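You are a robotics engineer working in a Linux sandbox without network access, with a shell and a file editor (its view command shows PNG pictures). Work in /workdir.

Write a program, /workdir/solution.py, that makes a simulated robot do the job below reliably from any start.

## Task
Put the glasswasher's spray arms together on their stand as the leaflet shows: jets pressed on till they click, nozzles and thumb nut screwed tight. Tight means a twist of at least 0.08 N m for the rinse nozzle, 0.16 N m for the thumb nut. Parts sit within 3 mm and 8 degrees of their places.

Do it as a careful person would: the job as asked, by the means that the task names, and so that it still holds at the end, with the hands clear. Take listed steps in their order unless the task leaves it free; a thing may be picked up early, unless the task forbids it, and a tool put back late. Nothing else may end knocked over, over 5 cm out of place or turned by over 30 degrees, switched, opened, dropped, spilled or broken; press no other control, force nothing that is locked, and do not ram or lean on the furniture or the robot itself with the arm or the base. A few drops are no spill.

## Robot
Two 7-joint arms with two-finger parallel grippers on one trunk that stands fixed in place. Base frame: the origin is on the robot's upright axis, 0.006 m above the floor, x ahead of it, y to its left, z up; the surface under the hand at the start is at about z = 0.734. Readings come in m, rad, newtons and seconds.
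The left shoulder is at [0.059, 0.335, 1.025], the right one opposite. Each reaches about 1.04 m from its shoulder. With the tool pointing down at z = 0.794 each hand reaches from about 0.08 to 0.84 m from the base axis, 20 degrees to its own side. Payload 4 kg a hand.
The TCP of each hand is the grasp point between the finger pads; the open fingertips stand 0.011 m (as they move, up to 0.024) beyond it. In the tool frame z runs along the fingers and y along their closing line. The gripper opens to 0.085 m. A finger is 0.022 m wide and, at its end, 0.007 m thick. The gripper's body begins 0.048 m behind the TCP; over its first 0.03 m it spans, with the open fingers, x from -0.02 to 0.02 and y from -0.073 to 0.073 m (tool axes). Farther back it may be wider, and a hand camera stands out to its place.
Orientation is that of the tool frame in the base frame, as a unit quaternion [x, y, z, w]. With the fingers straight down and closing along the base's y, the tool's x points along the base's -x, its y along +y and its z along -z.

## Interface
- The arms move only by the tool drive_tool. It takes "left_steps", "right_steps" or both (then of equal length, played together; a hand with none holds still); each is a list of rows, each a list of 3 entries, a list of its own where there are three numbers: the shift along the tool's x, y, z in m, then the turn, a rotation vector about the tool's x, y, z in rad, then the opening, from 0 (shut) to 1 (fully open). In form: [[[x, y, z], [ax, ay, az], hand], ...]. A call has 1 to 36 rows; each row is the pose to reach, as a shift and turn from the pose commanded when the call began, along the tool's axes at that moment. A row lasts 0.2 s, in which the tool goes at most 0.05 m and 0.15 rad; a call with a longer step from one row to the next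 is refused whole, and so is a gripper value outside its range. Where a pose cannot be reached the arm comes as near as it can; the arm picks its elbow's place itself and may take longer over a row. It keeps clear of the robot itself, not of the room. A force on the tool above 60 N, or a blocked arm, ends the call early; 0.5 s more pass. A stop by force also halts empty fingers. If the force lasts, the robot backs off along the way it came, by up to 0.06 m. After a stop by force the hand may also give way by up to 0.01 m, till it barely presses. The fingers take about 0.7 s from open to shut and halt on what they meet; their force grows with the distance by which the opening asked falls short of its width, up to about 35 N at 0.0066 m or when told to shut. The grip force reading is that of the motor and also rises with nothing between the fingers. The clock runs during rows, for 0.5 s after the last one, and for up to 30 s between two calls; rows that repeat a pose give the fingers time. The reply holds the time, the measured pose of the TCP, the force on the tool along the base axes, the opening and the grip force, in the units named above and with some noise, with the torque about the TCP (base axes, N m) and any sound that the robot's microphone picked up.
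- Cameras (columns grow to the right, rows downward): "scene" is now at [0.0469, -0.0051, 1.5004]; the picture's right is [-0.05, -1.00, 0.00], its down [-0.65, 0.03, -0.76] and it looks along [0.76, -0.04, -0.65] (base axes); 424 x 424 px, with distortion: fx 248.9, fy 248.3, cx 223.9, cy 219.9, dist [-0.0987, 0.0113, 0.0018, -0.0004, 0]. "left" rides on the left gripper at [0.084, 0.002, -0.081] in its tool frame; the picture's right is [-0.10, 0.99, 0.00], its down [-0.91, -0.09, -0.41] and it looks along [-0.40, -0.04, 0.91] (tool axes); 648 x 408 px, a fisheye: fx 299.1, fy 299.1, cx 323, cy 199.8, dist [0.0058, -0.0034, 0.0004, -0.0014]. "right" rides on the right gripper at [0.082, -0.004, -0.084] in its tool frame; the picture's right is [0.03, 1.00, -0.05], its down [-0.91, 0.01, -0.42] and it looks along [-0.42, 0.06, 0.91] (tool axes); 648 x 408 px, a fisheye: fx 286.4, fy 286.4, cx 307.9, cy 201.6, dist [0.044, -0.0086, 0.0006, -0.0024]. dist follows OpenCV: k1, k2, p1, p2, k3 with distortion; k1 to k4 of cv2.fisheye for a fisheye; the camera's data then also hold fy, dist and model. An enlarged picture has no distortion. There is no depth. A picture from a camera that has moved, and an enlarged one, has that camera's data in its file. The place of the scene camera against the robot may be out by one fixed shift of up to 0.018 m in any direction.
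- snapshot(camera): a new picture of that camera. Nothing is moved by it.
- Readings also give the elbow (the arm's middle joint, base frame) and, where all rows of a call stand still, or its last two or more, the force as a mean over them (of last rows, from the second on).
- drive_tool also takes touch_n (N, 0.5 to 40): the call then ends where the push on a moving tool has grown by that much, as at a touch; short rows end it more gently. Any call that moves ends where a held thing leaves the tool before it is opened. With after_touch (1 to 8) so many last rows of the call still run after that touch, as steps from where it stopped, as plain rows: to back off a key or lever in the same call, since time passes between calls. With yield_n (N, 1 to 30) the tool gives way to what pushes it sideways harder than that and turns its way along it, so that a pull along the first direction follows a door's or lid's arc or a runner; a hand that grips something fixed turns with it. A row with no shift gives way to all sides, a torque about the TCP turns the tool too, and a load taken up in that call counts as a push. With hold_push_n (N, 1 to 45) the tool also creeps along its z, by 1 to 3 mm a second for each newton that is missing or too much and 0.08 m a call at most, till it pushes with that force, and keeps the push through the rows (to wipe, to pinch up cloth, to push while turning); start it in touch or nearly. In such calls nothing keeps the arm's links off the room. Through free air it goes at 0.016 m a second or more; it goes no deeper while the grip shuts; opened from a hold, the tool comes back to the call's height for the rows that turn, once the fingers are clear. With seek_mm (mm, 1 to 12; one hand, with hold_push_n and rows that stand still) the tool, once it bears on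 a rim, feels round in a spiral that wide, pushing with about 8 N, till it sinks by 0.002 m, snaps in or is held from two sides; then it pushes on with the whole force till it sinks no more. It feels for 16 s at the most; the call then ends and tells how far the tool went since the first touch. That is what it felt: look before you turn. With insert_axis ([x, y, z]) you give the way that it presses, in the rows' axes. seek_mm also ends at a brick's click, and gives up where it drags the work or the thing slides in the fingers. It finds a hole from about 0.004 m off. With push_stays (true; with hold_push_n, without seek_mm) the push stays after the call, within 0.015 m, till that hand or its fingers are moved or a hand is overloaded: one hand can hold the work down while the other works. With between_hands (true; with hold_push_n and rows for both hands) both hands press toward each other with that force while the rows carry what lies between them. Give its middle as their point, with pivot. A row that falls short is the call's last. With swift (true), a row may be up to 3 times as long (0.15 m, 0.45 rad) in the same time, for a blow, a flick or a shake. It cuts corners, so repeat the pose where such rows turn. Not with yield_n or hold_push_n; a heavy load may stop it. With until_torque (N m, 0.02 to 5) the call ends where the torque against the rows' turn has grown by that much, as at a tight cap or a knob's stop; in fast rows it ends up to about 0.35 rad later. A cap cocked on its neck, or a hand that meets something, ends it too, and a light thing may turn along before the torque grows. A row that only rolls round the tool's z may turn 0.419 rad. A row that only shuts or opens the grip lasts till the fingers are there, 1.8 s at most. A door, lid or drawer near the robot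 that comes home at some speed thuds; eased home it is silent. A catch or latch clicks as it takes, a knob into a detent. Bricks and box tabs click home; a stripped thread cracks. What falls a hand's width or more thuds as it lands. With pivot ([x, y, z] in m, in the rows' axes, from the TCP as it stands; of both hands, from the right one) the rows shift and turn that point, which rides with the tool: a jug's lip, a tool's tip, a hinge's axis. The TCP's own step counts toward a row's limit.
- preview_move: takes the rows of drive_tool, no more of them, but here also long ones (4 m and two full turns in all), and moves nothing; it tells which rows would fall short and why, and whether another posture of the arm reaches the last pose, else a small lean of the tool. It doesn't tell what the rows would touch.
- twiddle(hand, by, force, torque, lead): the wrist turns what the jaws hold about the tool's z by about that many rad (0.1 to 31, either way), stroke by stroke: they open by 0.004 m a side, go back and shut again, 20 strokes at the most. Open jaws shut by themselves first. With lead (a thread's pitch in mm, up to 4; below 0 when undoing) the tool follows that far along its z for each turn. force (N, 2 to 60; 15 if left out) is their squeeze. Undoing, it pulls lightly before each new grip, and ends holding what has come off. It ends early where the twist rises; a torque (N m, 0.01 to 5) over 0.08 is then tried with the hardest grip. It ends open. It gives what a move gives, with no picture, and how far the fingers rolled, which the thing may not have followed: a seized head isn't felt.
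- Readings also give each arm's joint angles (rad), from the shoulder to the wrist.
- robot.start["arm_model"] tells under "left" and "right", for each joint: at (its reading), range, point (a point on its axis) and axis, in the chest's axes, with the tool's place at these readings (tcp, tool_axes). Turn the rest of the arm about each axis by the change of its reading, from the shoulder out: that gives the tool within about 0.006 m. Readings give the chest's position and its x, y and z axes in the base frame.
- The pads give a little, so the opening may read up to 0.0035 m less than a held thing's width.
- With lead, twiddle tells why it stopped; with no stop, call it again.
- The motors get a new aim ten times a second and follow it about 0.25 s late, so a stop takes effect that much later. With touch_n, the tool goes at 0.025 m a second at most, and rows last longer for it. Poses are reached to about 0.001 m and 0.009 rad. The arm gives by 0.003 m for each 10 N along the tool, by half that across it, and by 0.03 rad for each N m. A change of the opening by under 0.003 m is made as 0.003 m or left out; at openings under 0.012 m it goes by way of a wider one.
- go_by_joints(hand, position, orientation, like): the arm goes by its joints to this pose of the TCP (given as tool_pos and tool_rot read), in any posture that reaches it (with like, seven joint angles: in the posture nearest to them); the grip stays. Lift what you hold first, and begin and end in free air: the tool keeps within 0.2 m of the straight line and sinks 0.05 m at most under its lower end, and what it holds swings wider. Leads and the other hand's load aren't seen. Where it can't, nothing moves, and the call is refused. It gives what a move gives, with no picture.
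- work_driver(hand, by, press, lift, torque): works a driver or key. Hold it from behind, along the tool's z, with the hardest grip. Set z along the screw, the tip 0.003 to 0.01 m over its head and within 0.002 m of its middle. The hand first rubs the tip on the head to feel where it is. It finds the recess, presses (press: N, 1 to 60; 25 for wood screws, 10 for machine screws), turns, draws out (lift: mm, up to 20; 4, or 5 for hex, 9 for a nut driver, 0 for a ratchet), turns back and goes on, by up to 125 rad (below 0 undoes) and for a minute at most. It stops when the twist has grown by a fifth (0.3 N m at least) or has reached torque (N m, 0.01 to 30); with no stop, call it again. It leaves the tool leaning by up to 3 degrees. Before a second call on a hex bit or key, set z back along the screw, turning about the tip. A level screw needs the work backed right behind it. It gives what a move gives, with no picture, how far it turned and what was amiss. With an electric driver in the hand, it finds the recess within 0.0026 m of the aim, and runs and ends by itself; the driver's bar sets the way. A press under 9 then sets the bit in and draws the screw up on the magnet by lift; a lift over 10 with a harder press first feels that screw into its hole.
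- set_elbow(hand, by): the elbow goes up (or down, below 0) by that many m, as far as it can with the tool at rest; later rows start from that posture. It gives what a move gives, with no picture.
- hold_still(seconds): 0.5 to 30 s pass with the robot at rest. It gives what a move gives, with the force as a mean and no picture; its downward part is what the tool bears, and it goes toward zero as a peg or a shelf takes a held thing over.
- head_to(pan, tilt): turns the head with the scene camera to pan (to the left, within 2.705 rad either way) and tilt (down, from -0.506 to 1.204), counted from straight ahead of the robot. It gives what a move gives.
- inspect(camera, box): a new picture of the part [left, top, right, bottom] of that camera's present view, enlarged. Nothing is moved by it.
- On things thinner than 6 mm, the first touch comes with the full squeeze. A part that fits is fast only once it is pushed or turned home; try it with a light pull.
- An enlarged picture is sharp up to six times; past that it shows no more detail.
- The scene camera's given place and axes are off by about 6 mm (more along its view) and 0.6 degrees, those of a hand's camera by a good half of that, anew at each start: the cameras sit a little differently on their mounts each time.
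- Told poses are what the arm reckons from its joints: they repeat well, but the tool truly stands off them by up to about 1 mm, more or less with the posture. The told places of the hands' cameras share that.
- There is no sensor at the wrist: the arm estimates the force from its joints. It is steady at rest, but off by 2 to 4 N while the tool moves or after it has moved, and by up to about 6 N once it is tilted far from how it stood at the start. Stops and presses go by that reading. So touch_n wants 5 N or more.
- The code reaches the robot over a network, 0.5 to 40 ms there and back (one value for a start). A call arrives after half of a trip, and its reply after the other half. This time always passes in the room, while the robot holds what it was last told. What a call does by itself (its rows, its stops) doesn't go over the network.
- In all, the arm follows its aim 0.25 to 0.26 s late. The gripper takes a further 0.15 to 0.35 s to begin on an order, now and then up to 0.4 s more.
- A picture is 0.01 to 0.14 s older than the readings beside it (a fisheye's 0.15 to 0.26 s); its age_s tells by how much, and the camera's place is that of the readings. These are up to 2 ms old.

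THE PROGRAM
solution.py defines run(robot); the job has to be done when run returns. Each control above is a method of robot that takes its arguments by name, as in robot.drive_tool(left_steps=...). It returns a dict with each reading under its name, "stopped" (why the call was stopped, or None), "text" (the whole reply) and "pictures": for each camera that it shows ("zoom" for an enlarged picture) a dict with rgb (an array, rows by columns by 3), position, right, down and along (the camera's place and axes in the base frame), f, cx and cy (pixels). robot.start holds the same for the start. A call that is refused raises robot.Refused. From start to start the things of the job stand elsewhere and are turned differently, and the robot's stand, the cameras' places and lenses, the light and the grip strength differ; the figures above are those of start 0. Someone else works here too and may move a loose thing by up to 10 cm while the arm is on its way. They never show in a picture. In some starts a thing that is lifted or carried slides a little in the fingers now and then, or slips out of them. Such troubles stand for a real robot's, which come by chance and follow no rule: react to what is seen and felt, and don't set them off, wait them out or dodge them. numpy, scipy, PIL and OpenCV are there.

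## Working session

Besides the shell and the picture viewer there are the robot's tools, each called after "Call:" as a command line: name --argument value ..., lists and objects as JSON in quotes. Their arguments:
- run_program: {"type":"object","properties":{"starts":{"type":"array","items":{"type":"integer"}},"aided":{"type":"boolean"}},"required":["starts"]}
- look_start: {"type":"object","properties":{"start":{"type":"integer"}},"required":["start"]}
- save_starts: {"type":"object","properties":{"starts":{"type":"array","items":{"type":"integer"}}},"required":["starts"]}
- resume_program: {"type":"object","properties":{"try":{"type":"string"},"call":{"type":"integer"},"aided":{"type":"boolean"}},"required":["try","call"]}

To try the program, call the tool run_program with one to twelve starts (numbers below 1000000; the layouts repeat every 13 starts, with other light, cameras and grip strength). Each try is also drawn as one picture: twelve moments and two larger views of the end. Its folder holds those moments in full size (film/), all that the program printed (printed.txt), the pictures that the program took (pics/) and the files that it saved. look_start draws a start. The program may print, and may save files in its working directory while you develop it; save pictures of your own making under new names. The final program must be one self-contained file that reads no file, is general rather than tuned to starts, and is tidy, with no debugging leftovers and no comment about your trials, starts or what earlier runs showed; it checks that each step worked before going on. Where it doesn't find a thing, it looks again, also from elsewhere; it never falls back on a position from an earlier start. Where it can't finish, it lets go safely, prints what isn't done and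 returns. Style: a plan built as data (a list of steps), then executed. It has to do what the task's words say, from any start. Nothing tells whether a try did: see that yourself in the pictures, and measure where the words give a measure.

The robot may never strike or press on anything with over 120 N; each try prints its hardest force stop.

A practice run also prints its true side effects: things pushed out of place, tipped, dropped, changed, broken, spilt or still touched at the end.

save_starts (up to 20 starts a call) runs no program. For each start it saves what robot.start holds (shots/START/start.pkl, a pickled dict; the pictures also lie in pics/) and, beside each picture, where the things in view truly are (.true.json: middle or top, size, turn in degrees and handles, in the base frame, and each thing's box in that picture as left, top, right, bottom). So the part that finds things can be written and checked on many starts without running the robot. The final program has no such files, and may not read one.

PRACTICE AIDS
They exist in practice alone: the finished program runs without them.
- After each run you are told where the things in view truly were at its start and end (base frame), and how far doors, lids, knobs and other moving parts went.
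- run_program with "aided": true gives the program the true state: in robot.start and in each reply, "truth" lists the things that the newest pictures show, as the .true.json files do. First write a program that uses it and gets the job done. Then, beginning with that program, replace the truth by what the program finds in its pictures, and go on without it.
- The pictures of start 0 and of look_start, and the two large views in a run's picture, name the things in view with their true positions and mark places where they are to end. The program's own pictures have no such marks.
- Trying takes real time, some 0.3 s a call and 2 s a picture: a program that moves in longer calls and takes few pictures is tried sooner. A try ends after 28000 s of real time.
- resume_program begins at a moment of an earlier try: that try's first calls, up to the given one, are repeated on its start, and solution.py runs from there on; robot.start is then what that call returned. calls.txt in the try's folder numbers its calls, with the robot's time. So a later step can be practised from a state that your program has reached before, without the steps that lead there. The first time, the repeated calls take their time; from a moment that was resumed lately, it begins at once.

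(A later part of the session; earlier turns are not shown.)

```bash
cd /workdir && cat src/g_moves.py
```

```text
# ---------------------------------------------------------------- moving about the bench

LEANS = (0.0, 0.15, 0.3, 0.42, 0.54, 0.66, 0.8, 0.92)
TWISTS = np.linspace(-1.75, 1.75, 15)
PLAY = 12 * MM
CALIBRATION_VIEWS = ((0, 0.4, 0.21), (0, 0, 0.19), (0.9, 0.1, 0.19), (0.9, 0.55, 0.19), (0, 0.8, 0.19),
                     (-0.9, 0.55, 0.19), (-0.9, 0.1, 0.19), (0, 0.4, 0.16), (0, 0.4, 0.3))


class Mover:
    """Chooses poses for the hands and takes them there, clear of what is on the bench."""

    def __init__(self, robot):
        self.link, self.bench = Link(robot), Bench()
        self.arms = [Arm(self.link, side) for side in ('right', 'left')]
        self.ahead = float(robot.start['head pan, tilt'][0])

    def strain(self, arm, pose):
        """The cost of a pose by reach, wrist twist and how far the hand juts out of the work area."""
        stretch, twist = arm.stretch(pose), abs(arm.twist(pose))
        if not 0.3 < stretch < REACH or twist > 2.0:
            return math.inf
        shoulders = [other.shoulder + 0.12 * spokes(4) for other in self.arms]
        area = convex(np.vstack(self.bench.trays + shoulders))
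        corners = pose @ [(x, y, z) for x, y, z in itertools.product((-0.05, 0.05), (-0.05, 0.05), (-0.1, -0.33))]
        jut = max(0.0, -min(inside(area, point) for point in [*corners, pose @ (arm.mount.p + 0.02 * X)]))
        return (max(0.0, stretch - 0.68) / 0.04) ** 2 + (twist / 1.3) ** 2 + (jut / 0.03) ** 2

    def crowding(self, arm, pose, body, obstacles):
        """The cost of a pose by how near the hand comes to things, there and on the way down to it."""
        points = pose.inverse @ obstacles[norm(obstacles - pose.p) < 0.28]
        if body.rise(points, pose.R[2], 1.5 * MM) > 0:
            return math.inf
        return (max(0.0, 9 * MM - body.distance(points)) / (4 * MM)) ** 2

    def cost(self, arm, pose, body, obstacles, headroom):
        cost = max(self.strain(arm, pose), self.strain(arm, pose + headroom * Z))
        return cost + self.crowding(arm, pose, body, obstacles) if math.isfinite(cost) else cost

    def clear_of(self, pose, body, obstacles, margin):
        """The pose, raised as far as the hand needs to be clear of the obstacles."""
        points = pose.inverse @ obstacles[norm(obstacles - pose.p) < 0.35]
        return pose + body.rise(points, pose.R[2], margin) * Z

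    def carry(self, arm, goal):
        """Goes up, across and down to a pose, no higher than what lies between calls for."""
        start, body, obstacles = arm.aim, arm.body(), self.bench.obstacles(arm.held)
        line = [start] + arm.line(start, goal, 15 * MM, 0.08)
        margin = 22 * MM if len(line) > 9 else 9 * MM
        heights = np.array([self.clear_of(pose, body, obstacles, margin).p[2] for pose in line])
        heights = np.minimum(np.maximum.accumulate(heights), np.maximum.accumulate(heights[::-1])[::-1])
        places = np.arange(len(line))
        heights = (heights - 15 * MM * (abs(places[:, None] - places) - 1).clip(min=0)).max(axis=1)
        poses = [start]
        for pose in [pose + (height - pose.p[2]) * Z for pose, height in zip(line, heights)] + [goal]:
            poses += arm.line(poses[-1], arm.within_reach(pose))
        arm.follow(poses[1:])

    def rise(self, arm):
        """Takes a hand straight up over all the work."""
        if arm.pose.p[2] < self.bench.overhead - 5 * MM:
            arm.lift(self.bench.overhead - arm.pose.p[2], 25 * MM)

    def travel(self, arm, goal):
        """Takes a hand to a pose, with the other hand out of its way."""
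        for other in self.arms:
            if other is not arm:
                self.park(other)
        arm.parked = False
        far = norm((goal.p - arm.pose.p)[:2]) > 0.2 or abs(arm.twist(goal) - arm.twist(arm.pose)) > 0.6
        if not arm.held and (far or abs(arm.reading('joint angles')[2] - ELBOW_IN) > 0.55):
            self.rise(arm)
            arm.jump(arm.within_reach(goal + max(0.0, self.bench.overhead - goal.p[2]) * Z))
        self.carry(arm, goal)

    def park(self, arm):
        if not arm.parked:
            self.rise(arm)
            point = arm.shoulder + 0.3 * heading(self.ahead)
            goal = Pose(np.r_[point[:2], self.bench.overhead + 0.08], tool_axes(self.ahead))
            if not arm.jump(goal):
                arm.glide(goal)
            arm.parked = True

    def nearest_arm(self, point):
        return min(self.arms, key=lambda arm: norm(arm.shoulder - point) - 0.05 * arm.calibrated - 0.03 * (not arm.parked))

    def overlook(self, arm, point, half, height=0.39, twist=0.0):
        """A picture of a square of the bench from above."""
        point = self.bench.floor(point)
        options = []
        for lean, aside in itertools.product((0.25, 0.4, 0.55, 0.7), (0, -0.3, 0.3)):
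            yaw = arm.bearing(point) + twist + aside
            axes = tool_axes(yaw, lean)
            eye = point + height * (math.cos(lean - 0.25) * Z - math.sin(lean - 0.25) * heading(yaw))
            pose = Pose(eye - axes @ arm.camera.p, axes)
            pose += max(0.0, self.bench.overhead - pose.p[2]) * Z
            options.append((self.strain(arm, pose) + 8 * lean, pose))
        if not cheapest(options):
            raise Trouble(f'the {arm.side} hand cannot get over {point.round(2)}')
        self.travel(arm, cheapest(options)[1])
        if not arm.held and arm.opening < FULL_GAP:
            arm.open(FULL_GAP)
        return arm.look(point + half * spokes(8))

    def viewpoint(self, arm, pose, point, earlier, slant=0.0):
        """A pose near the given one from which a point shows past the hand, and differently than before."""
        body, obstacles, assembly = arm.body(), self.bench.obstacles(arm.held), self.bench.assembly()
        marks = point + MM * Z + 9 * MM * np.vstack([spokes(8), NO_SHIFT])
        marks = marks[~assembly.hides(marks, point + Z)]
        options = []
        for shift in grid(0.06, 0.02) * (1 + 2 * slant):
            candidate = self.clear_of(arm.within_reach(pose + shift + 24 * MM * Z) + -6 * MM * Z, body, obstacles, 12 * MM)
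            camera = candidate @ arm.camera
            sight = unit(camera.p - point)
            hidden = (body.hides(candidate.inverse @ marks, arm.camera @ (25 * MM * Z)) | assembly.hides(marks, camera.p)).mean()
            cost = 20 * hidden + norm(candidate.p - pose.p) / 0.05 + 0.5 * self.strain(arm, candidate)
            cost += (max(0.0, math.acos(-sight @ camera.R[:, 2]) - 0.4) / 0.05) ** 2
            for view in earlier:
                cost += (max(0.0, 0.3 - norm(sight - unit(view.pose.p - point))) / 0.08) ** 2
            if slant or not earlier:
                cost += ((norm(sight[:2]) - slant) / (0.05 if slant else 0.15)) ** 2
            options.append((cost, candidate))
        if not cheapest(options):
            raise Trouble(f'the {arm.side} hand cannot get a view of {point.round(2)}')
        return cheapest(options)[1]

    def calibrate(self, arm, name, top):
        """Looks at the top of one part from many sides to learn how the hand's camera truly sits.

        The first time, this also gives the size of the kit and the height of the table.
        """
        bench = self.bench
        kind = bench.kit[name]
        guess = np.r_[np.zeros(6), top, 1.0]
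        doubt = np.r_[[3 * MM] * 3, [0.005] * 3, 0.01, 0.01, (MM, 0.003) if bench.measured else (0.015, 0.06)]
        state, sightings = guess, []

        def misses(values):
            error, found = Pose(values[:3], turn(values[3:6])), [(values - guess) / doubt]
            for camera, seen in sightings:
                miss = (camera @ error).inverse @ values[6:9] - seen * values[9]
                found.append((miss - 0.6 * unit(seen) * (miss @ unit(seen))) / (0.2 * MM))
            return np.concatenate(found)

        for twist, lean, distance in CALIBRATION_VIEWS:
            top = state[6:9]
            axes = tool_axes(arm.bearing(top) + twist, lean)
            pose = Pose(top - axes @ (arm.camera @ (distance * Z)), axes)
            pose += max(0.0, bench.table + 0.075 - pose.p[2]) * Z
            if self.strain(arm, pose) > 2.5:
                continue
            if not arm.jump(pose + 50 * MM * Z):
                continue
            arm.glide(pose)
            view = arm.look(top + (kind.radius + 14 * MM) * spokes(8))
            shape = kind.core.at(Pose(-kind.height * state[9] * Z), state[9])
            poses = [Pose(top + share * (view.pose.p - top)) for share in np.linspace(-0.12, 0.12, 11)]
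            score, found = search([view], shape, poses, grid(14 * MM, MM), MM, [5 * MM] * 3 + [0] * 3, kind.colour)[0]
            if score < 0.45:
                raise Trouble(f'the {name} is not where it was seen')
            sightings.append((view.pose @ arm.mount_error.inverse, view.pose.inverse @ found.p / state[9]))
            state = least_squares(misses, state, x_scale=doubt, loss='soft_l1').x
            arm.mount_error = Pose(state[:3], turn(state[3:6]))
        if len(sightings) < 3 or np.percentile(abs(misses(state)), 85) > 4:
            raise Trouble(f'the views of the {arm.side} camera do not agree')
        arm.calibrated = True
        if not bench.measured:
            bench.table += state[8] - kind.height * state[9] - bench.floor(state[6:9])[2]
            bench.size, bench.measured = bench.size * state[9], True
            bench.kit = make_kit(bench.size)

    def holds(self, kind, lean):
        """The ways to hold an upright part with a leaning hand, as (cost, hold)."""
        grips = [(0, 0, 0, 3 * MM, 2 * kind.radius)]
        if not kind.round:
            places, width, _ = BAR_GRIPS[kind.name]
            grips += [(25 * abs(skew), 0, skew, 3 * MM, 2 * kind.radius) for skew in (-0.1, 0.1, -0.2, 0.2)]
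            grips += [(3, side * places[0] * self.bench.size, 0, 3 * MM, width * self.bench.size) for side in (-1, 1)]
        if kind.height > 21.5 * MM and lean < 0.35:
            grips.append((2, 0, 0, TRAY_RIM - TRAY_FLOOR + 2 * MM, 2 * kind.radius))
        return [(cost, Hold(upright(x * X, skew) @ grip_pose(width, lean, lowest), width))
                for cost, x, skew, lowest, width in grips]

    def choose_grasp(self, part, goals, headroom, best_lean):
        """The hand and grip for taking a part to one of the goals, given as (cost, pose).

        Returns the arm, the part's pose, the hold on it, and the goal.
        """
        obstacles, options = self.bench.obstacles(part), []
        for arm, lean in itertools.product(self.arms, LEANS):
            yaws = arm.bearing(part.pose.p) + TWISTS if part.kind.round else part.pose.yaw + np.array([0, math.pi])
            starts = [upright(part.pose.p, yaw) for yaw in yaws]
            effort = ((lean - best_lean) / 0.3) ** 2 + 30 * (not arm.calibrated) + 10 * norm(part.pose.p - arm.shoulder)
            for awkward, hold in self.holds(part.kind, lean):
                body = arm.body(hold.width + PLAY)
                start = cheapest((self.cost(arm, pose @ hold.pose, body, obstacles, 50 * MM), pose) for pose in starts)
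                end = start and cheapest((cost + self.cost(arm, pose @ hold.pose, body, obstacles, headroom), pose)
                                         for cost, pose in goals)
                if end:
                    options.append((effort + awkward + start[0] + end[0], arm, start[1], hold, end[1]))
        for _, arm, start, hold, end in sorted(options, key=lambda option: option[0]):
            if arm.posture(start @ hold.pose) is not None and arm.posture(end @ hold.pose) is not None:
                return arm, start, hold, end
        raise Trouble(f'no hand can take the {part.kind.name} to its place')

    def close_in(self, arm, pose):
        """Lowers the open fingers round something."""
        height = arm.aim.p[2] - pose.p[2]
        arm.follow(arm.line(arm.aim, pose + height * Z) + [pose + (height - 4 * MM) * Z])
        if arm.feel(pose, 8, 3 * MM) and norm(arm.pose.p - pose.p) > 2 * MM:
            raise Trouble('the fingers met something on their way down')

    def pick(self, arm, part, hold):
        """Takes up a loose part."""
        kind = part.kind
        self.travel(arm, part.pose @ hold.pose + (kind.height + 14 * MM) * Z)
        arm.open(max(hold.width, 2 * kind.radius) + PLAY)
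        self.bench.check_loose(part, arm.look(part.middle + (kind.radius * (1 if kind.round else 2) + 14 * MM) * spokes(8)))
        arm.open(hold.width + PLAY)
        self.close_in(arm, part.pose @ hold.pose)
        part.came_from = part.pose
        arm.shut_on(hold.width)
        part.attach(arm)
        part.local += -(part.local @ hold.pose.p)[1] * Y
        arm.held, arm.held_width = part, hold.width
        arm.lift(20 * MM, 7 * MM)

    def let_go(self, arm, parent=None, pose=None):
        part, arm.held = arm.held, None
        part.attach(parent, pose)
        arm.open(arm.held_width + PLAY)

    def set_down(self, arm, pose):
        """Puts the held part down on the bench at about a pose."""
        part = arm.held
        tool = pose @ part.local.inverse
        self.travel(arm, tool + 25 * MM * Z)
        arm.feel(tool + -MM * Z, 6)
        self.let_go(arm)
        arm.lift(45 * MM, 10 * MM)

    def shove(self, thing, grips, width, shift, angle):
        """Grips a thing of the assembly, slides it by a shift and swings it by an angle round the spindle.

        grips: frames on the thing, on the line between the fingers at the height of their lowest corner.
        """
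        bench = self.bench

        def moved(pose, share):
            return pose.turned(share * angle * Z, bench.stand.pose.p) + share * shift

        moving = [other for other in bench.things if other.rides_on(bench.stand if norm(shift) else thing)]
        everything, resting = bench.obstacles(), bench.obstacles(*moving)
        options = []
        for arm in (arm for arm in self.arms if arm.calibrated):
            body = arm.body(width + PLAY)
            for grip, lean in itertools.product(grips, LEANS):
                hold = grip @ grip_pose(width, lean, 0)
                pose = thing.pose @ hold
                cost = self.cost(arm, pose, body, everything, 60 * MM) + (lean / 0.5) ** 2 + 0.5 * arm.parked
                for share in (0.33, 0.67, 1):
                    cost += self.cost(arm, moved(pose, share), body, resting, 60 * MM) / 3 if math.isfinite(cost) else 0
                options.append((cost, arm, hold, grip))
        if not cheapest(options):
            raise Trouble(f'no hand can get hold of the {thing.kind.name}')
        _, arm, hold, grip = cheapest(options)
        arm.open(width + PLAY)
        over = self.clear_of(thing.pose @ hold + 45 * MM * Z, arm.body(0), everything, 15 * MM)
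        self.travel(arm, arm.within_reach(over))
        expected = thing.pose @ grip.p
        bench.track([arm.look(bench.assembly().skin[:, 0])])
        if norm(thing.pose @ grip.p - expected) > 8 * MM:
            raise Trouble(f'the {thing.kind.name} has moved')
        level = upright(thing.pose @ grip.p, (thing.pose @ grip).yaw) @ grip.inverse @ hold
        self.close_in(arm, level)
        arm.shut_on(width)
        start, count = arm.aim, 4 + int(norm(shift) / (4 * MM) + abs(angle) / 0.05)
        arm.drive([moved(start, i / count) for i in range(1, count + 1)])
        arm.drive([arm.aim.toward(arm.pose, 0.8)])
        carried = bench.stand if norm(shift) else thing
        carried.pose = moved(carried.pose, 1)
        arm.open(width + PLAY)
        arm.lift(over.p[2] - level.p[2], 10 * MM)
        return arm
```

```bash
cd /workdir && cat src/h_job.py src/i_plan.py
```

```text
# ---------------------------------------------------------------- the steps of the job

ARM_SAG, SCREWING_REACH, HARDEST_PUSH, ROUGHLY = 0.062, 0.68, 36, 0.1


class Job(Mover):
    """The things that the plan's steps do. Each checks its result and may be called again."""

    def find_trays(self):
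        """Finds the trays roughly with the head's camera, before and after the arms draw back."""
        pictures = [self.link.call('snapshot', camera='scene')['pictures']['scene']]
        for arm in self.arms:
            self.park(arm)
        pan, tilt = self.link.robot.start['head pan, tilt']
        for aside in (0, -0.4, 0.4):
            if aside:
                self.link.call('head_to', pan=float(pan + aside), tilt=float(tilt))
                self.link.call('hold_still', seconds=0.5)
            pictures.append(self.link.call('snapshot', camera='scene')['pictures']['scene'])
            views = [View(picture, camera_pose(picture)) for picture in pictures]
            outlines = tray_outlines(views, self.bench.table, 0.4 * heading(self.ahead), 0.75)
            self.bench.trays = [outline for outline in outlines if norm(outline.mean(axis=0)[:2]) < 1.0][:2]
            if len(self.bench.trays) == 2:
                return
        raise Trouble('two trays are not to be seen')

    def outline_tray(self, arm, index):
        """Measures a tray from the hand that is over it."""
        bench = self.bench
        middle = bench.trays[index].mean(axis=0)
        outlines = tray_outlines([arm.look()], bench.table + TRAY_RIM, middle, 0.3)
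        if not outlines or norm(outlines[0].mean(axis=0) - middle) > 0.15:
            raise Trouble('a tray is not where it was seen')
        bench.trays[index] = outlines[0]

    def calibrate_cameras(self):
        bench = self.bench
        for index in range(len(bench.trays)):
            arm = self.nearest_arm(bench.trays[index].mean(axis=0))
            if arm.calibrated:
                continue
            view = self.overlook(arm, bench.trays[index].mean(axis=0), 0.19)
            self.outline_tray(arm, index)
            middle, between = bench.trays[index].mean(axis=0), np.mean(bench.trays, axis=(0, 1))
            options = []
            for scale, name in itertools.product([1] if bench.measured else [0.92, 1, 1.08], ('bush', 'wash arm', 'sleeve', 'jet')):
                kind = make_kit(bench.size * scale)[name]
                for score, pose in bench.candidates([view], kind.core, kind.core, kind.colour, middle, 0.15, 2):
                    top = pose @ (kind.height * Z)
                    awkward = norm(top - between) + 3 * max(0.0, norm((top - arm.shoulder)[:2]) - 0.65)
                    if score > 0.4:
                        options.append((awkward - 60 * min(kind.radius / scale, 16 * MM) - 0.3 * score, name, top))
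            if not options:
                raise Trouble('no part is to be seen on a tray')
            self.calibrate(arm, *cheapest(options)[1:])

    def find_parts(self):
        """Looks over the trays, and then round them, till every part is found."""
        bench = self.bench
        for index in sorted(range(len(bench.trays)), key=lambda i: self.nearest_arm(bench.trays[i].mean(axis=0)).parked):
            if bench.missing():
                middle = bench.trays[index].mean(axis=0)
                arm = self.nearest_arm(middle)
                view = self.overlook(arm, middle, 0.2)
                self.outline_tray(arm, index)
                bench.take_stock(view, middle, 0.2)
        if bench.missing():
            raise Trouble('not found: ' + ', '.join(kind.name for kind in bench.missing()))

    def find_stand(self):
        between = np.mean(self.bench.trays, axis=(0, 1))
        for shift, twist in ((0, 0), (-0.08, 0.5), (0.08, -0.5)):
            point = between + shift * heading(self.ahead)
            view = self.overlook(self.nearest_arm(point), point, 0.19, twist=twist)
            if self.bench.find_stand([view], point, 0.15):
                return
        raise Trouble('the stand is not to be seen')

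    def review(self, arm=None):
        """Looks at the whole assembly from above."""
        point = self.bench.stand.pose.p
        view = self.overlook(arm or self.nearest_arm(point), point, 0.17, 0.35)
        self.bench.track([view])
        return view

    def shortfall(self, pose):
        """How far the worst of the three threads would be out of an upright hand's reach, with the stand at a pose."""
        threads = pose @ np.outer([0, *STUDS], self.bench.size * Y)
        distances = [norm((threads - arm.shoulder)[:, :2]) for arm in self.arms if arm.calibrated]
        return max(0.0, float(np.min(distances, axis=0).max()) - SCREWING_REACH)

    def elbow_room(self, pose):
        """How far the stand's plate would be from the trays, and the wash arm from the loose parts."""
        bench = self.bench
        plate = pose @ (np.array([(x, y, 0) for x in (-75, 0, 75) for y in (-60, 0, 60)]) * bench.size)
        blade = pose @ np.outer(np.linspace(-130, 130, 14), bench.size * X)
        parts = np.vstack([part.points for part in bench.loose if part.kind.round] + [np.full((1, 3), 9.0)])[::3]
        return (-max(inside(tray, corner) for tray in bench.trays for corner in plate),
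                norm((parts[:, None] - blade)[..., :2]).min())

    def slide_stand(self, shift):
        bench = self.bench
        if 'wash arm' in bench.fitted:
            arm = self.shove_arm(bench.fitted['wash arm'], shift, 0)
        else:
            grips = [upright(50 * MM * Z, yaw) @ Pose(10 * MM * X) for yaw in np.arange(0, 2 * math.pi, 0.3)]
            arm = self.shove(bench.stand, grips, 2 * bench.stand.kind.radius, shift, 0)
        self.review(arm)

    def shove_arm(self, part, shift, angle):
        places, width, low = BAR_GRIPS[part.kind.name]
        size = self.bench.size
        grips = [upright(np.array([side * x, 0, low]) * size, yaw)
                 for x in (places if angle else places[:1]) for side in (-1, 1) for yaw in (0, math.pi)]
        return self.shove(part, grips, width * size, shift, angle)

    def draw_stand_near(self):
        """Slides the stand to where an upright hand reaches all three threads."""
        bench = self.bench
        for _ in range(2):
            pose, table = bench.stand.pose, convex(np.vstack(bench.trays))
            least = min(8 * MM, self.elbow_room(pose)[0] - MM)
            options = []
            for shift in grid(0.2, 0.01):
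                cost = norm(shift) + 4 * self.shortfall(pose + shift) + 8 * max(0.0, 55 * MM - inside(table, pose.p + shift))
                if cost < 0.8:
                    plate, blade = self.elbow_room(pose + shift)
                    if min(plate, self.elbow_room(pose + shift / 2)[0]) > least:
                        options.append((cost + 2 * max(0.0, 25 * MM - plate) + 2 * max(0.0, 50 * MM - blade), shift))
            if not options or norm(cheapest(options)[1]) < 15 * MM:
                return
            self.slide_stand(cheapest(options)[1])

    def return_stand(self):
        """Slides the stand back to where it stood."""
        for _ in range(3):
            shift = (self.bench.stand_began.p - self.bench.stand.pose.p) * [1, 1, 0]
            if norm(shift) < 30 * MM:
                return
            self.slide_stand(shift - 12 * MM * unit(shift))
        raise Trouble('the stand does not go back to its place')

    def true_up(self, tolerance=0.05):
        """Swings the spray arms to the directions that the leaflet shows."""
        bench = self.bench
        for _ in range(5):
            arms = [part for part in bench.fitted.values() if part.seat and not part.kind.round]
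            angles = [wrap(bench.stand.pose.yaw + part.seat.yaw - part.pose.yaw, math.pi) for part in arms]
            if max(map(abs, angles), default=0) < tolerance:
                return
            worst = int(np.argmax(np.abs(angles)))
            self.review(self.shove_arm(arms[worst], NO_SHIFT[0], angles[worst]))
        raise Trouble('the spray arms do not stay as the leaflet shows')

    def fetch(self, seat):
        """Takes up a part for a seat. Returns the arm and the part's heading on the stand."""
        bench = self.bench
        self.find_parts()
        kind, home = bench.kit[seat.kind], bench.point(seat, seat.z)
        on_spindle = seat.on == 'stand' and seat.z < 100
        goals = [(3 * (drop > 0) + (0 if kind.round or step % 12 == 0 else 12 + abs(wrap(step, 12))),
                  upright(home + drop * Z, bench.stand.pose.yaw + seat.yaw + step * math.pi / 12))
                 for step in range(24) for drop in ((0, 20 * MM) if on_spindle else (0,))]
        headroom = (seat.tip - seat.z) * bench.size + 20 * MM
        parts = sorted((part for part in bench.loose if part.kind.name == seat.kind), key=lambda part: norm(part.pose.p - home))
        for part in parts:
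            try:
                arm, part.pose, hold, goal = self.choose_grasp(part, goals, headroom, 0.5 if seat.z < 50 and on_spindle else 0.15)
            except Trouble:
                continue
            self.pick(arm, part, hold)
            return arm, goal.yaw - bench.stand.pose.yaw
        raise Trouble(f'no hand can take a {seat.kind} to its place')

    def study(self, arm, where, pose_at):
        """Takes two pictures of a point of the assembly, from about where the hand is to work on it."""
        bench, part, views = self.bench, arm.held, []
        for wide in (True, False):
            point = where()
            self.travel(arm, self.viewpoint(arm, pose_at(point), point, views))
            marks = bench.assembly().skin[:, 0] if wide else point + 30 * MM * spokes(8)
            if part:
                view = arm.look(np.vstack([marks, part.middle + (part.kind.radius + 12 * MM) * spokes(8)]))
                bench.check_held(part, view)
                views.append(view.behind(part.kind.shape.at(part.pose)))
            else:
                views.append(arm.look(marks))
            bench.track(views)
        return views

    def sag(self, seat, tip):
        """How the tip of a peg or stud will shift when its arm, which is loose on the spindle, is pressed down."""
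        if not seat.x:
            return NO_SHIFT[0]
        arm, size = self.bench.fitted[seat.on], self.bench.size
        drop = max(0.0, tip[2] - arm.pose.p[2] - (seat.tip - ARM_SAG * abs(seat.x)) * size)
        return drop * ((seat.tip * size - arm.kind.height / 2) / (seat.x * size) * heading(arm.pose.yaw) - Z)

    def lower_on(self, arm, seat, yaw):
        """Lines the held part up over its seat and lowers it on, as far as the hand has room to."""
        bench, part, parent = self.bench, arm.held, self.bench.fitted[seat.on]
        length = (seat.tip - seat.z) * bench.size

        def pose_at(point):
            return upright(point, bench.stand.pose.yaw + yaw) @ part.local.inverse

        for aside in (0, 0.7 * MM, -0.7 * MM):
            views = self.study(arm, lambda: bench.point(seat, seat.tip), pose_at)
            tip = bench.sight(parent, bench.point(seat, seat.tip), views)
            yielded = tip + self.sag(seat, tip) + aside * heading(arm.bearing(tip))
            mouth = pose_at(np.r_[yielded[:2], tip[2]])
            self.carry(arm, mouth + 12 * MM * Z)
            arm.glide(mouth + 6 * MM * Z)
            arm.glide(mouth + 3 * MM * Z)
            if parent is bench.stand:
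                hand = finger_shape(arm.gap + PLAY) + arm.wrist
                end = self.clear_of(mouth + (MM - length) * Z, hand, bench.obstacles(part), 1.5 * MM)
            else:
                end = pose_at(yielded - (length + 8 * MM) * Z)
            try:
                arm.feel(end)
            except Trouble:
                if not arm.empty:
                    raise
            if arm.empty or yielded[2] - part.pose.p[2] > seat.engaged * bench.size:
                return
            arm.lift(mouth.p[2] + 10 * MM - arm.pose.p[2], 4 * MM)
        raise Trouble(f'the {part.kind.name} does not go on')

    def leave(self, arm, seat):
        """Lets go of a part on its seat and sees that it sits there."""
        bench, part, parent = self.bench, arm.held, self.bench.fitted[seat.on]
        place = np.array([seat.x, 0, seat.z + seat.thread]) * bench.size
        self.let_go(arm, parent, parent.pose @ upright(place, part.pose.yaw - parent.pose.yaw))
        bench.loose.remove(part)
        bench.fitted[seat.name], part.seat = part, seat
        top = max(bench.point(seat, seat.tip)[2], part.pose.p[2] + part.kind.height)
        arm.lift(top + 34 * MM - arm.pose.p[2], 10 * MM)
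        if self.check_seat(arm, seat, seat.thread * bench.size + 3 * MM) > seat.thread * bench.size + 3 * MM:
            raise Trouble(f'the {part.kind.name} has not gone down to its seat')

    def check_seat(self, arm, seat, limit):
        """How far a part stands over its seat, from as many views as it takes to see it under the limit."""
        bench, part = self.bench, self.bench.fitted[seat.name]
        views, heights = [], []
        arm.open(FULL_GAP)
        for slant in (0.45, 0.5, 0.55):
            self.travel(arm, self.viewpoint(arm, arm.aim, part.pose @ (part.kind.height * Z), views, slant))
            views.append(arm.look(bench.assembly().skin[:, 0]))
            bench.track(views)
            heights += bench.heights_on(seat, views)
            if heights and heights[-1] < limit:
                break
        if not heights:
            del bench.fitted[seat.name]
            raise Trouble(f'the {part.kind.name} is not on its seat')
        return heights[-1]

    def put_on(self, seat):
        """Puts a part on the spindle, or loosely on its thread."""
        if seat.name not in self.bench.fitted:
            arm, yaw = self.fetch(seat)
            self.lower_on(arm, seat, yaw)
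            self.leave(arm, seat)
        self.true_up(ROUGHLY)

    def press(self, arm, clicks):
        """Pushes down harder and harder till a click is heard, then eases off; tells whether it came."""
        start, unloaded = arm.pose, arm.reading('contact_force')[2]
        for depth in np.arange(3, 45, 3) * MM:
            push, sunk = arm.reading('contact_force')[2] - unloaded, start.p[2] - arm.pose.p[2]
            if self.link.clicks > clicks or push > HARDEST_PUSH or sunk > 12 * MM:
                break
            arm.drive([start + (1.5 * MM - depth) * Z, start + -depth * Z])
        arm.drive(arm.line(arm.aim, start + -2 * MM * Z, 3 * MM))
        return self.link.clicks > clicks

    def click_on(self, seat):
        """Presses a jet on to its peg till it clicks: in the grip, or else with the shut fingertips."""
        bench = self.bench
        if seat.name not in bench.fitted:
            arm, yaw = self.fetch(seat)
            clicks = self.link.clicks
            self.lower_on(arm, seat, yaw)
            arm.held.fast = not arm.empty and self.press(arm, clicks)
            self.leave(arm, seat)
        jet = bench.fitted[seat.name]
        if not jet.fast:
            holds = [Pose(jet.kind.height * Z) @ grip_pose(0, lean, 0) for lean in LEANS[:3]]
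            arm, pose = self.stand_over(jet, [hold + 4 * MM * Z for hold in holds], 0, 0)
            clicks = self.link.clicks
            arm.feel(pose + -22 * MM * Z)
            jet.fast = self.press(arm, clicks)
            arm.lift(30 * MM, 5 * MM)
            self.check_seat(arm, seat, 3 * MM)
            if not jet.fast:
                raise Trouble('the jet does not click')
        self.true_up(ROUGHLY)

    def stand_over(self, part, holds, gap, twist):
        """Takes a hand over a fitted part; returns the arm and the pose of the best of the holds."""
        bench, height = self.bench, part.kind.height
        obstacles, options = bench.obstacles(part), []
        for arm, hold, aside in itertools.product(self.arms, holds, TWISTS):
            yaw = arm.bearing(part.pose.p) + aside
            cost = self.cost(arm, upright(part.pose.p, yaw) @ hold, arm.body(gap), obstacles, 20 * MM)
            options.append((cost + 2 * (aside - twist) ** 2 + 20 * hold.R[0, 2] + 0.3 * arm.parked + 30 * (not arm.calibrated),
                            arm, upright(-height * Z, yaw) @ hold))
        if not cheapest(options):
            raise Trouble(f'no hand can stand over the {part.kind.name}')
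        _, arm, hold = cheapest(options)
        arm.open(FULL_GAP / 2)
        views = self.study(arm, lambda: part.pose @ (height * Z), lambda top: hold + top)
        pose = hold + bench.sight(part, part.pose @ (height * Z), views)
        arm.open(gap)
        self.carry(arm, pose + (height + 2 * MM) * Z)
        return arm, pose

    def screw_tight(self, seat):
        """Turns a nozzle or the nut down its thread till it withstands the torque."""
        self.put_on(seat)
        bench, part = self.bench, self.bench.fitted[seat.name]
        if part.fast:
            return
        width, home = 2 * part.kind.radius, np.array([seat.x, 0, seat.z]) * bench.size
        arm, pose = self.stand_over(part, [grip_pose(width, 0, 4 * MM)], width + PLAY, 1.0)
        self.close_in(arm, pose)
        travel, turns, tight = part.local.p[2] - home[2], 0.0, False
        while not tight and turns < seat.thread / seat.pitch + 4:
            rolled, resisted = arm.twiddle(2 * math.pi, seat.torque, seat.pitch)
            turns += max(rolled, 0.5) / (2 * math.pi)
            tight = resisted and rolled < 0.3
            arm.glide(pose + -min(turns * seat.pitch * MM, travel) * Z)
        arm.open(width + PLAY)
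        arm.lift(travel + part.kind.height + 12 * MM, 8 * MM)
        part.local = upright(home)
        height = self.check_seat(arm, seat, 2 * MM)
        part.fast = tight and height < 3 * MM
        if not part.fast:
            part.local += height * Z
            raise Trouble(f'the {part.kind.name} is not screwed home')
        self.true_up(ROUGHLY)

    def withdraw(self):
        for arm in self.arms:
            self.park(arm)

    def recover(self):
        """Frees the hands after a trouble; whatever may have shifted is looked at anew."""
        bench = self.bench
        for arm in self.arms:
            if not arm.empty:
                self.set_down(arm, arm.held.came_from)
            arm.held = None
            arm.open(max(arm.opening, arm.gap + PLAY / 2))
            self.rise(arm)
        bench.loose = []
        if bench.fitted:
            self.review()


# ---------------------------------------------------------------- the plan

Seat = namedtuple('Seat', 'name kind on x z tip engaged yaw thread pitch torque', defaults=(0.0,) * 4)
Step = namedtuple('Step', 'words action arguments', defaults=((),))

LOWER_BUSH = Seat('lower bush', 'bush', 'stand', 0, 20, SPINDLE_TIP, 40)
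WASH_ARM = Seat('wash arm', 'wash arm', 'stand', 0, 34, SPINDLE_TIP, 40)
JETS = [Seat(f'jet {i + 1}', 'jet', 'wash arm', x, PEG_FOOT, PEG_TIP, 3.5) for i, x in enumerate(PEGS)]
SLEEVE = Seat('sleeve', 'sleeve', 'stand', 0, 58, SPINDLE_TIP, 40)
RINSE_ARM = Seat('rinse arm', 'rinse arm', 'stand', 0, 88, SPINDLE_TIP, 25, math.pi / 2)
NOZZLES = [Seat(f'nozzle {i + 1}', 'nozzle', 'rinse arm', x, STUD_FOOT, STUD_TIP, 2.5, thread=3, pitch=1.0, torque=0.15)
           for i, x in enumerate(STUDS)]
UPPER_BUSH = Seat('upper bush', 'bush', 'stand', 0, 108, SPINDLE_TIP, 20)
NUT = Seat('thumb nut', 'nut', 'stand', 0, 124, SPINDLE_TIP, 2, thread=8, pitch=1.25, torque=0.25)

PLAN = [
    Step('find the trays', Job.find_trays),
    Step('calibrate the hand cameras', Job.calibrate_cameras),
    Step('find the parts', Job.find_parts),
    Step('find the stand', Job.find_stand),
    Step('draw the stand within reach', Job.draw_stand_near),
    *[Step(f'put on the {seat.name}', Job.put_on, (seat,)) for seat in (LOWER_BUSH, WASH_ARM)],
    *[Step(f'click on {seat.name}', Job.click_on, (seat,)) for seat in JETS],
    *[Step(f'put on the {seat.name}', Job.put_on, (seat,)) for seat in (SLEEVE, RINSE_ARM)],
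    *[Step(f'put on {seat.name}', Job.put_on, (seat,)) for seat in NOZZLES],
    *[Step(f'screw {seat.name} tight', Job.screw_tight, (seat,)) for seat in NOZZLES],
    *[Step(f'put on the {seat.name}', Job.put_on, (seat,)) for seat in (UPPER_BUSH, NUT)],
    Step('screw the thumb nut tight', Job.screw_tight, (NUT,)),
    Step('slide the stand back', Job.return_stand),
    Step('set the arms as the leaflet shows', Job.true_up),
]
ATTEMPTS = 5


def carry_out(job, step):
    """Does one step, with a fresh start after each trouble; tells whether it got done."""
    for _ in range(ATTEMPTS):
        try:
            step.action(job, *step.arguments)
            return True
        except Trouble as trouble:
            print(f'{step.words}: {trouble}')
            job.recover()
    return False


def run(robot):
    job = Job(robot)
    left = list(itertools.dropwhile(lambda step: carry_out(job, step), PLAN))
    job.withdraw()
    print('Not done: ' + '; '.join(step.words for step in left) if left else 'The spray arms are assembled.')
```

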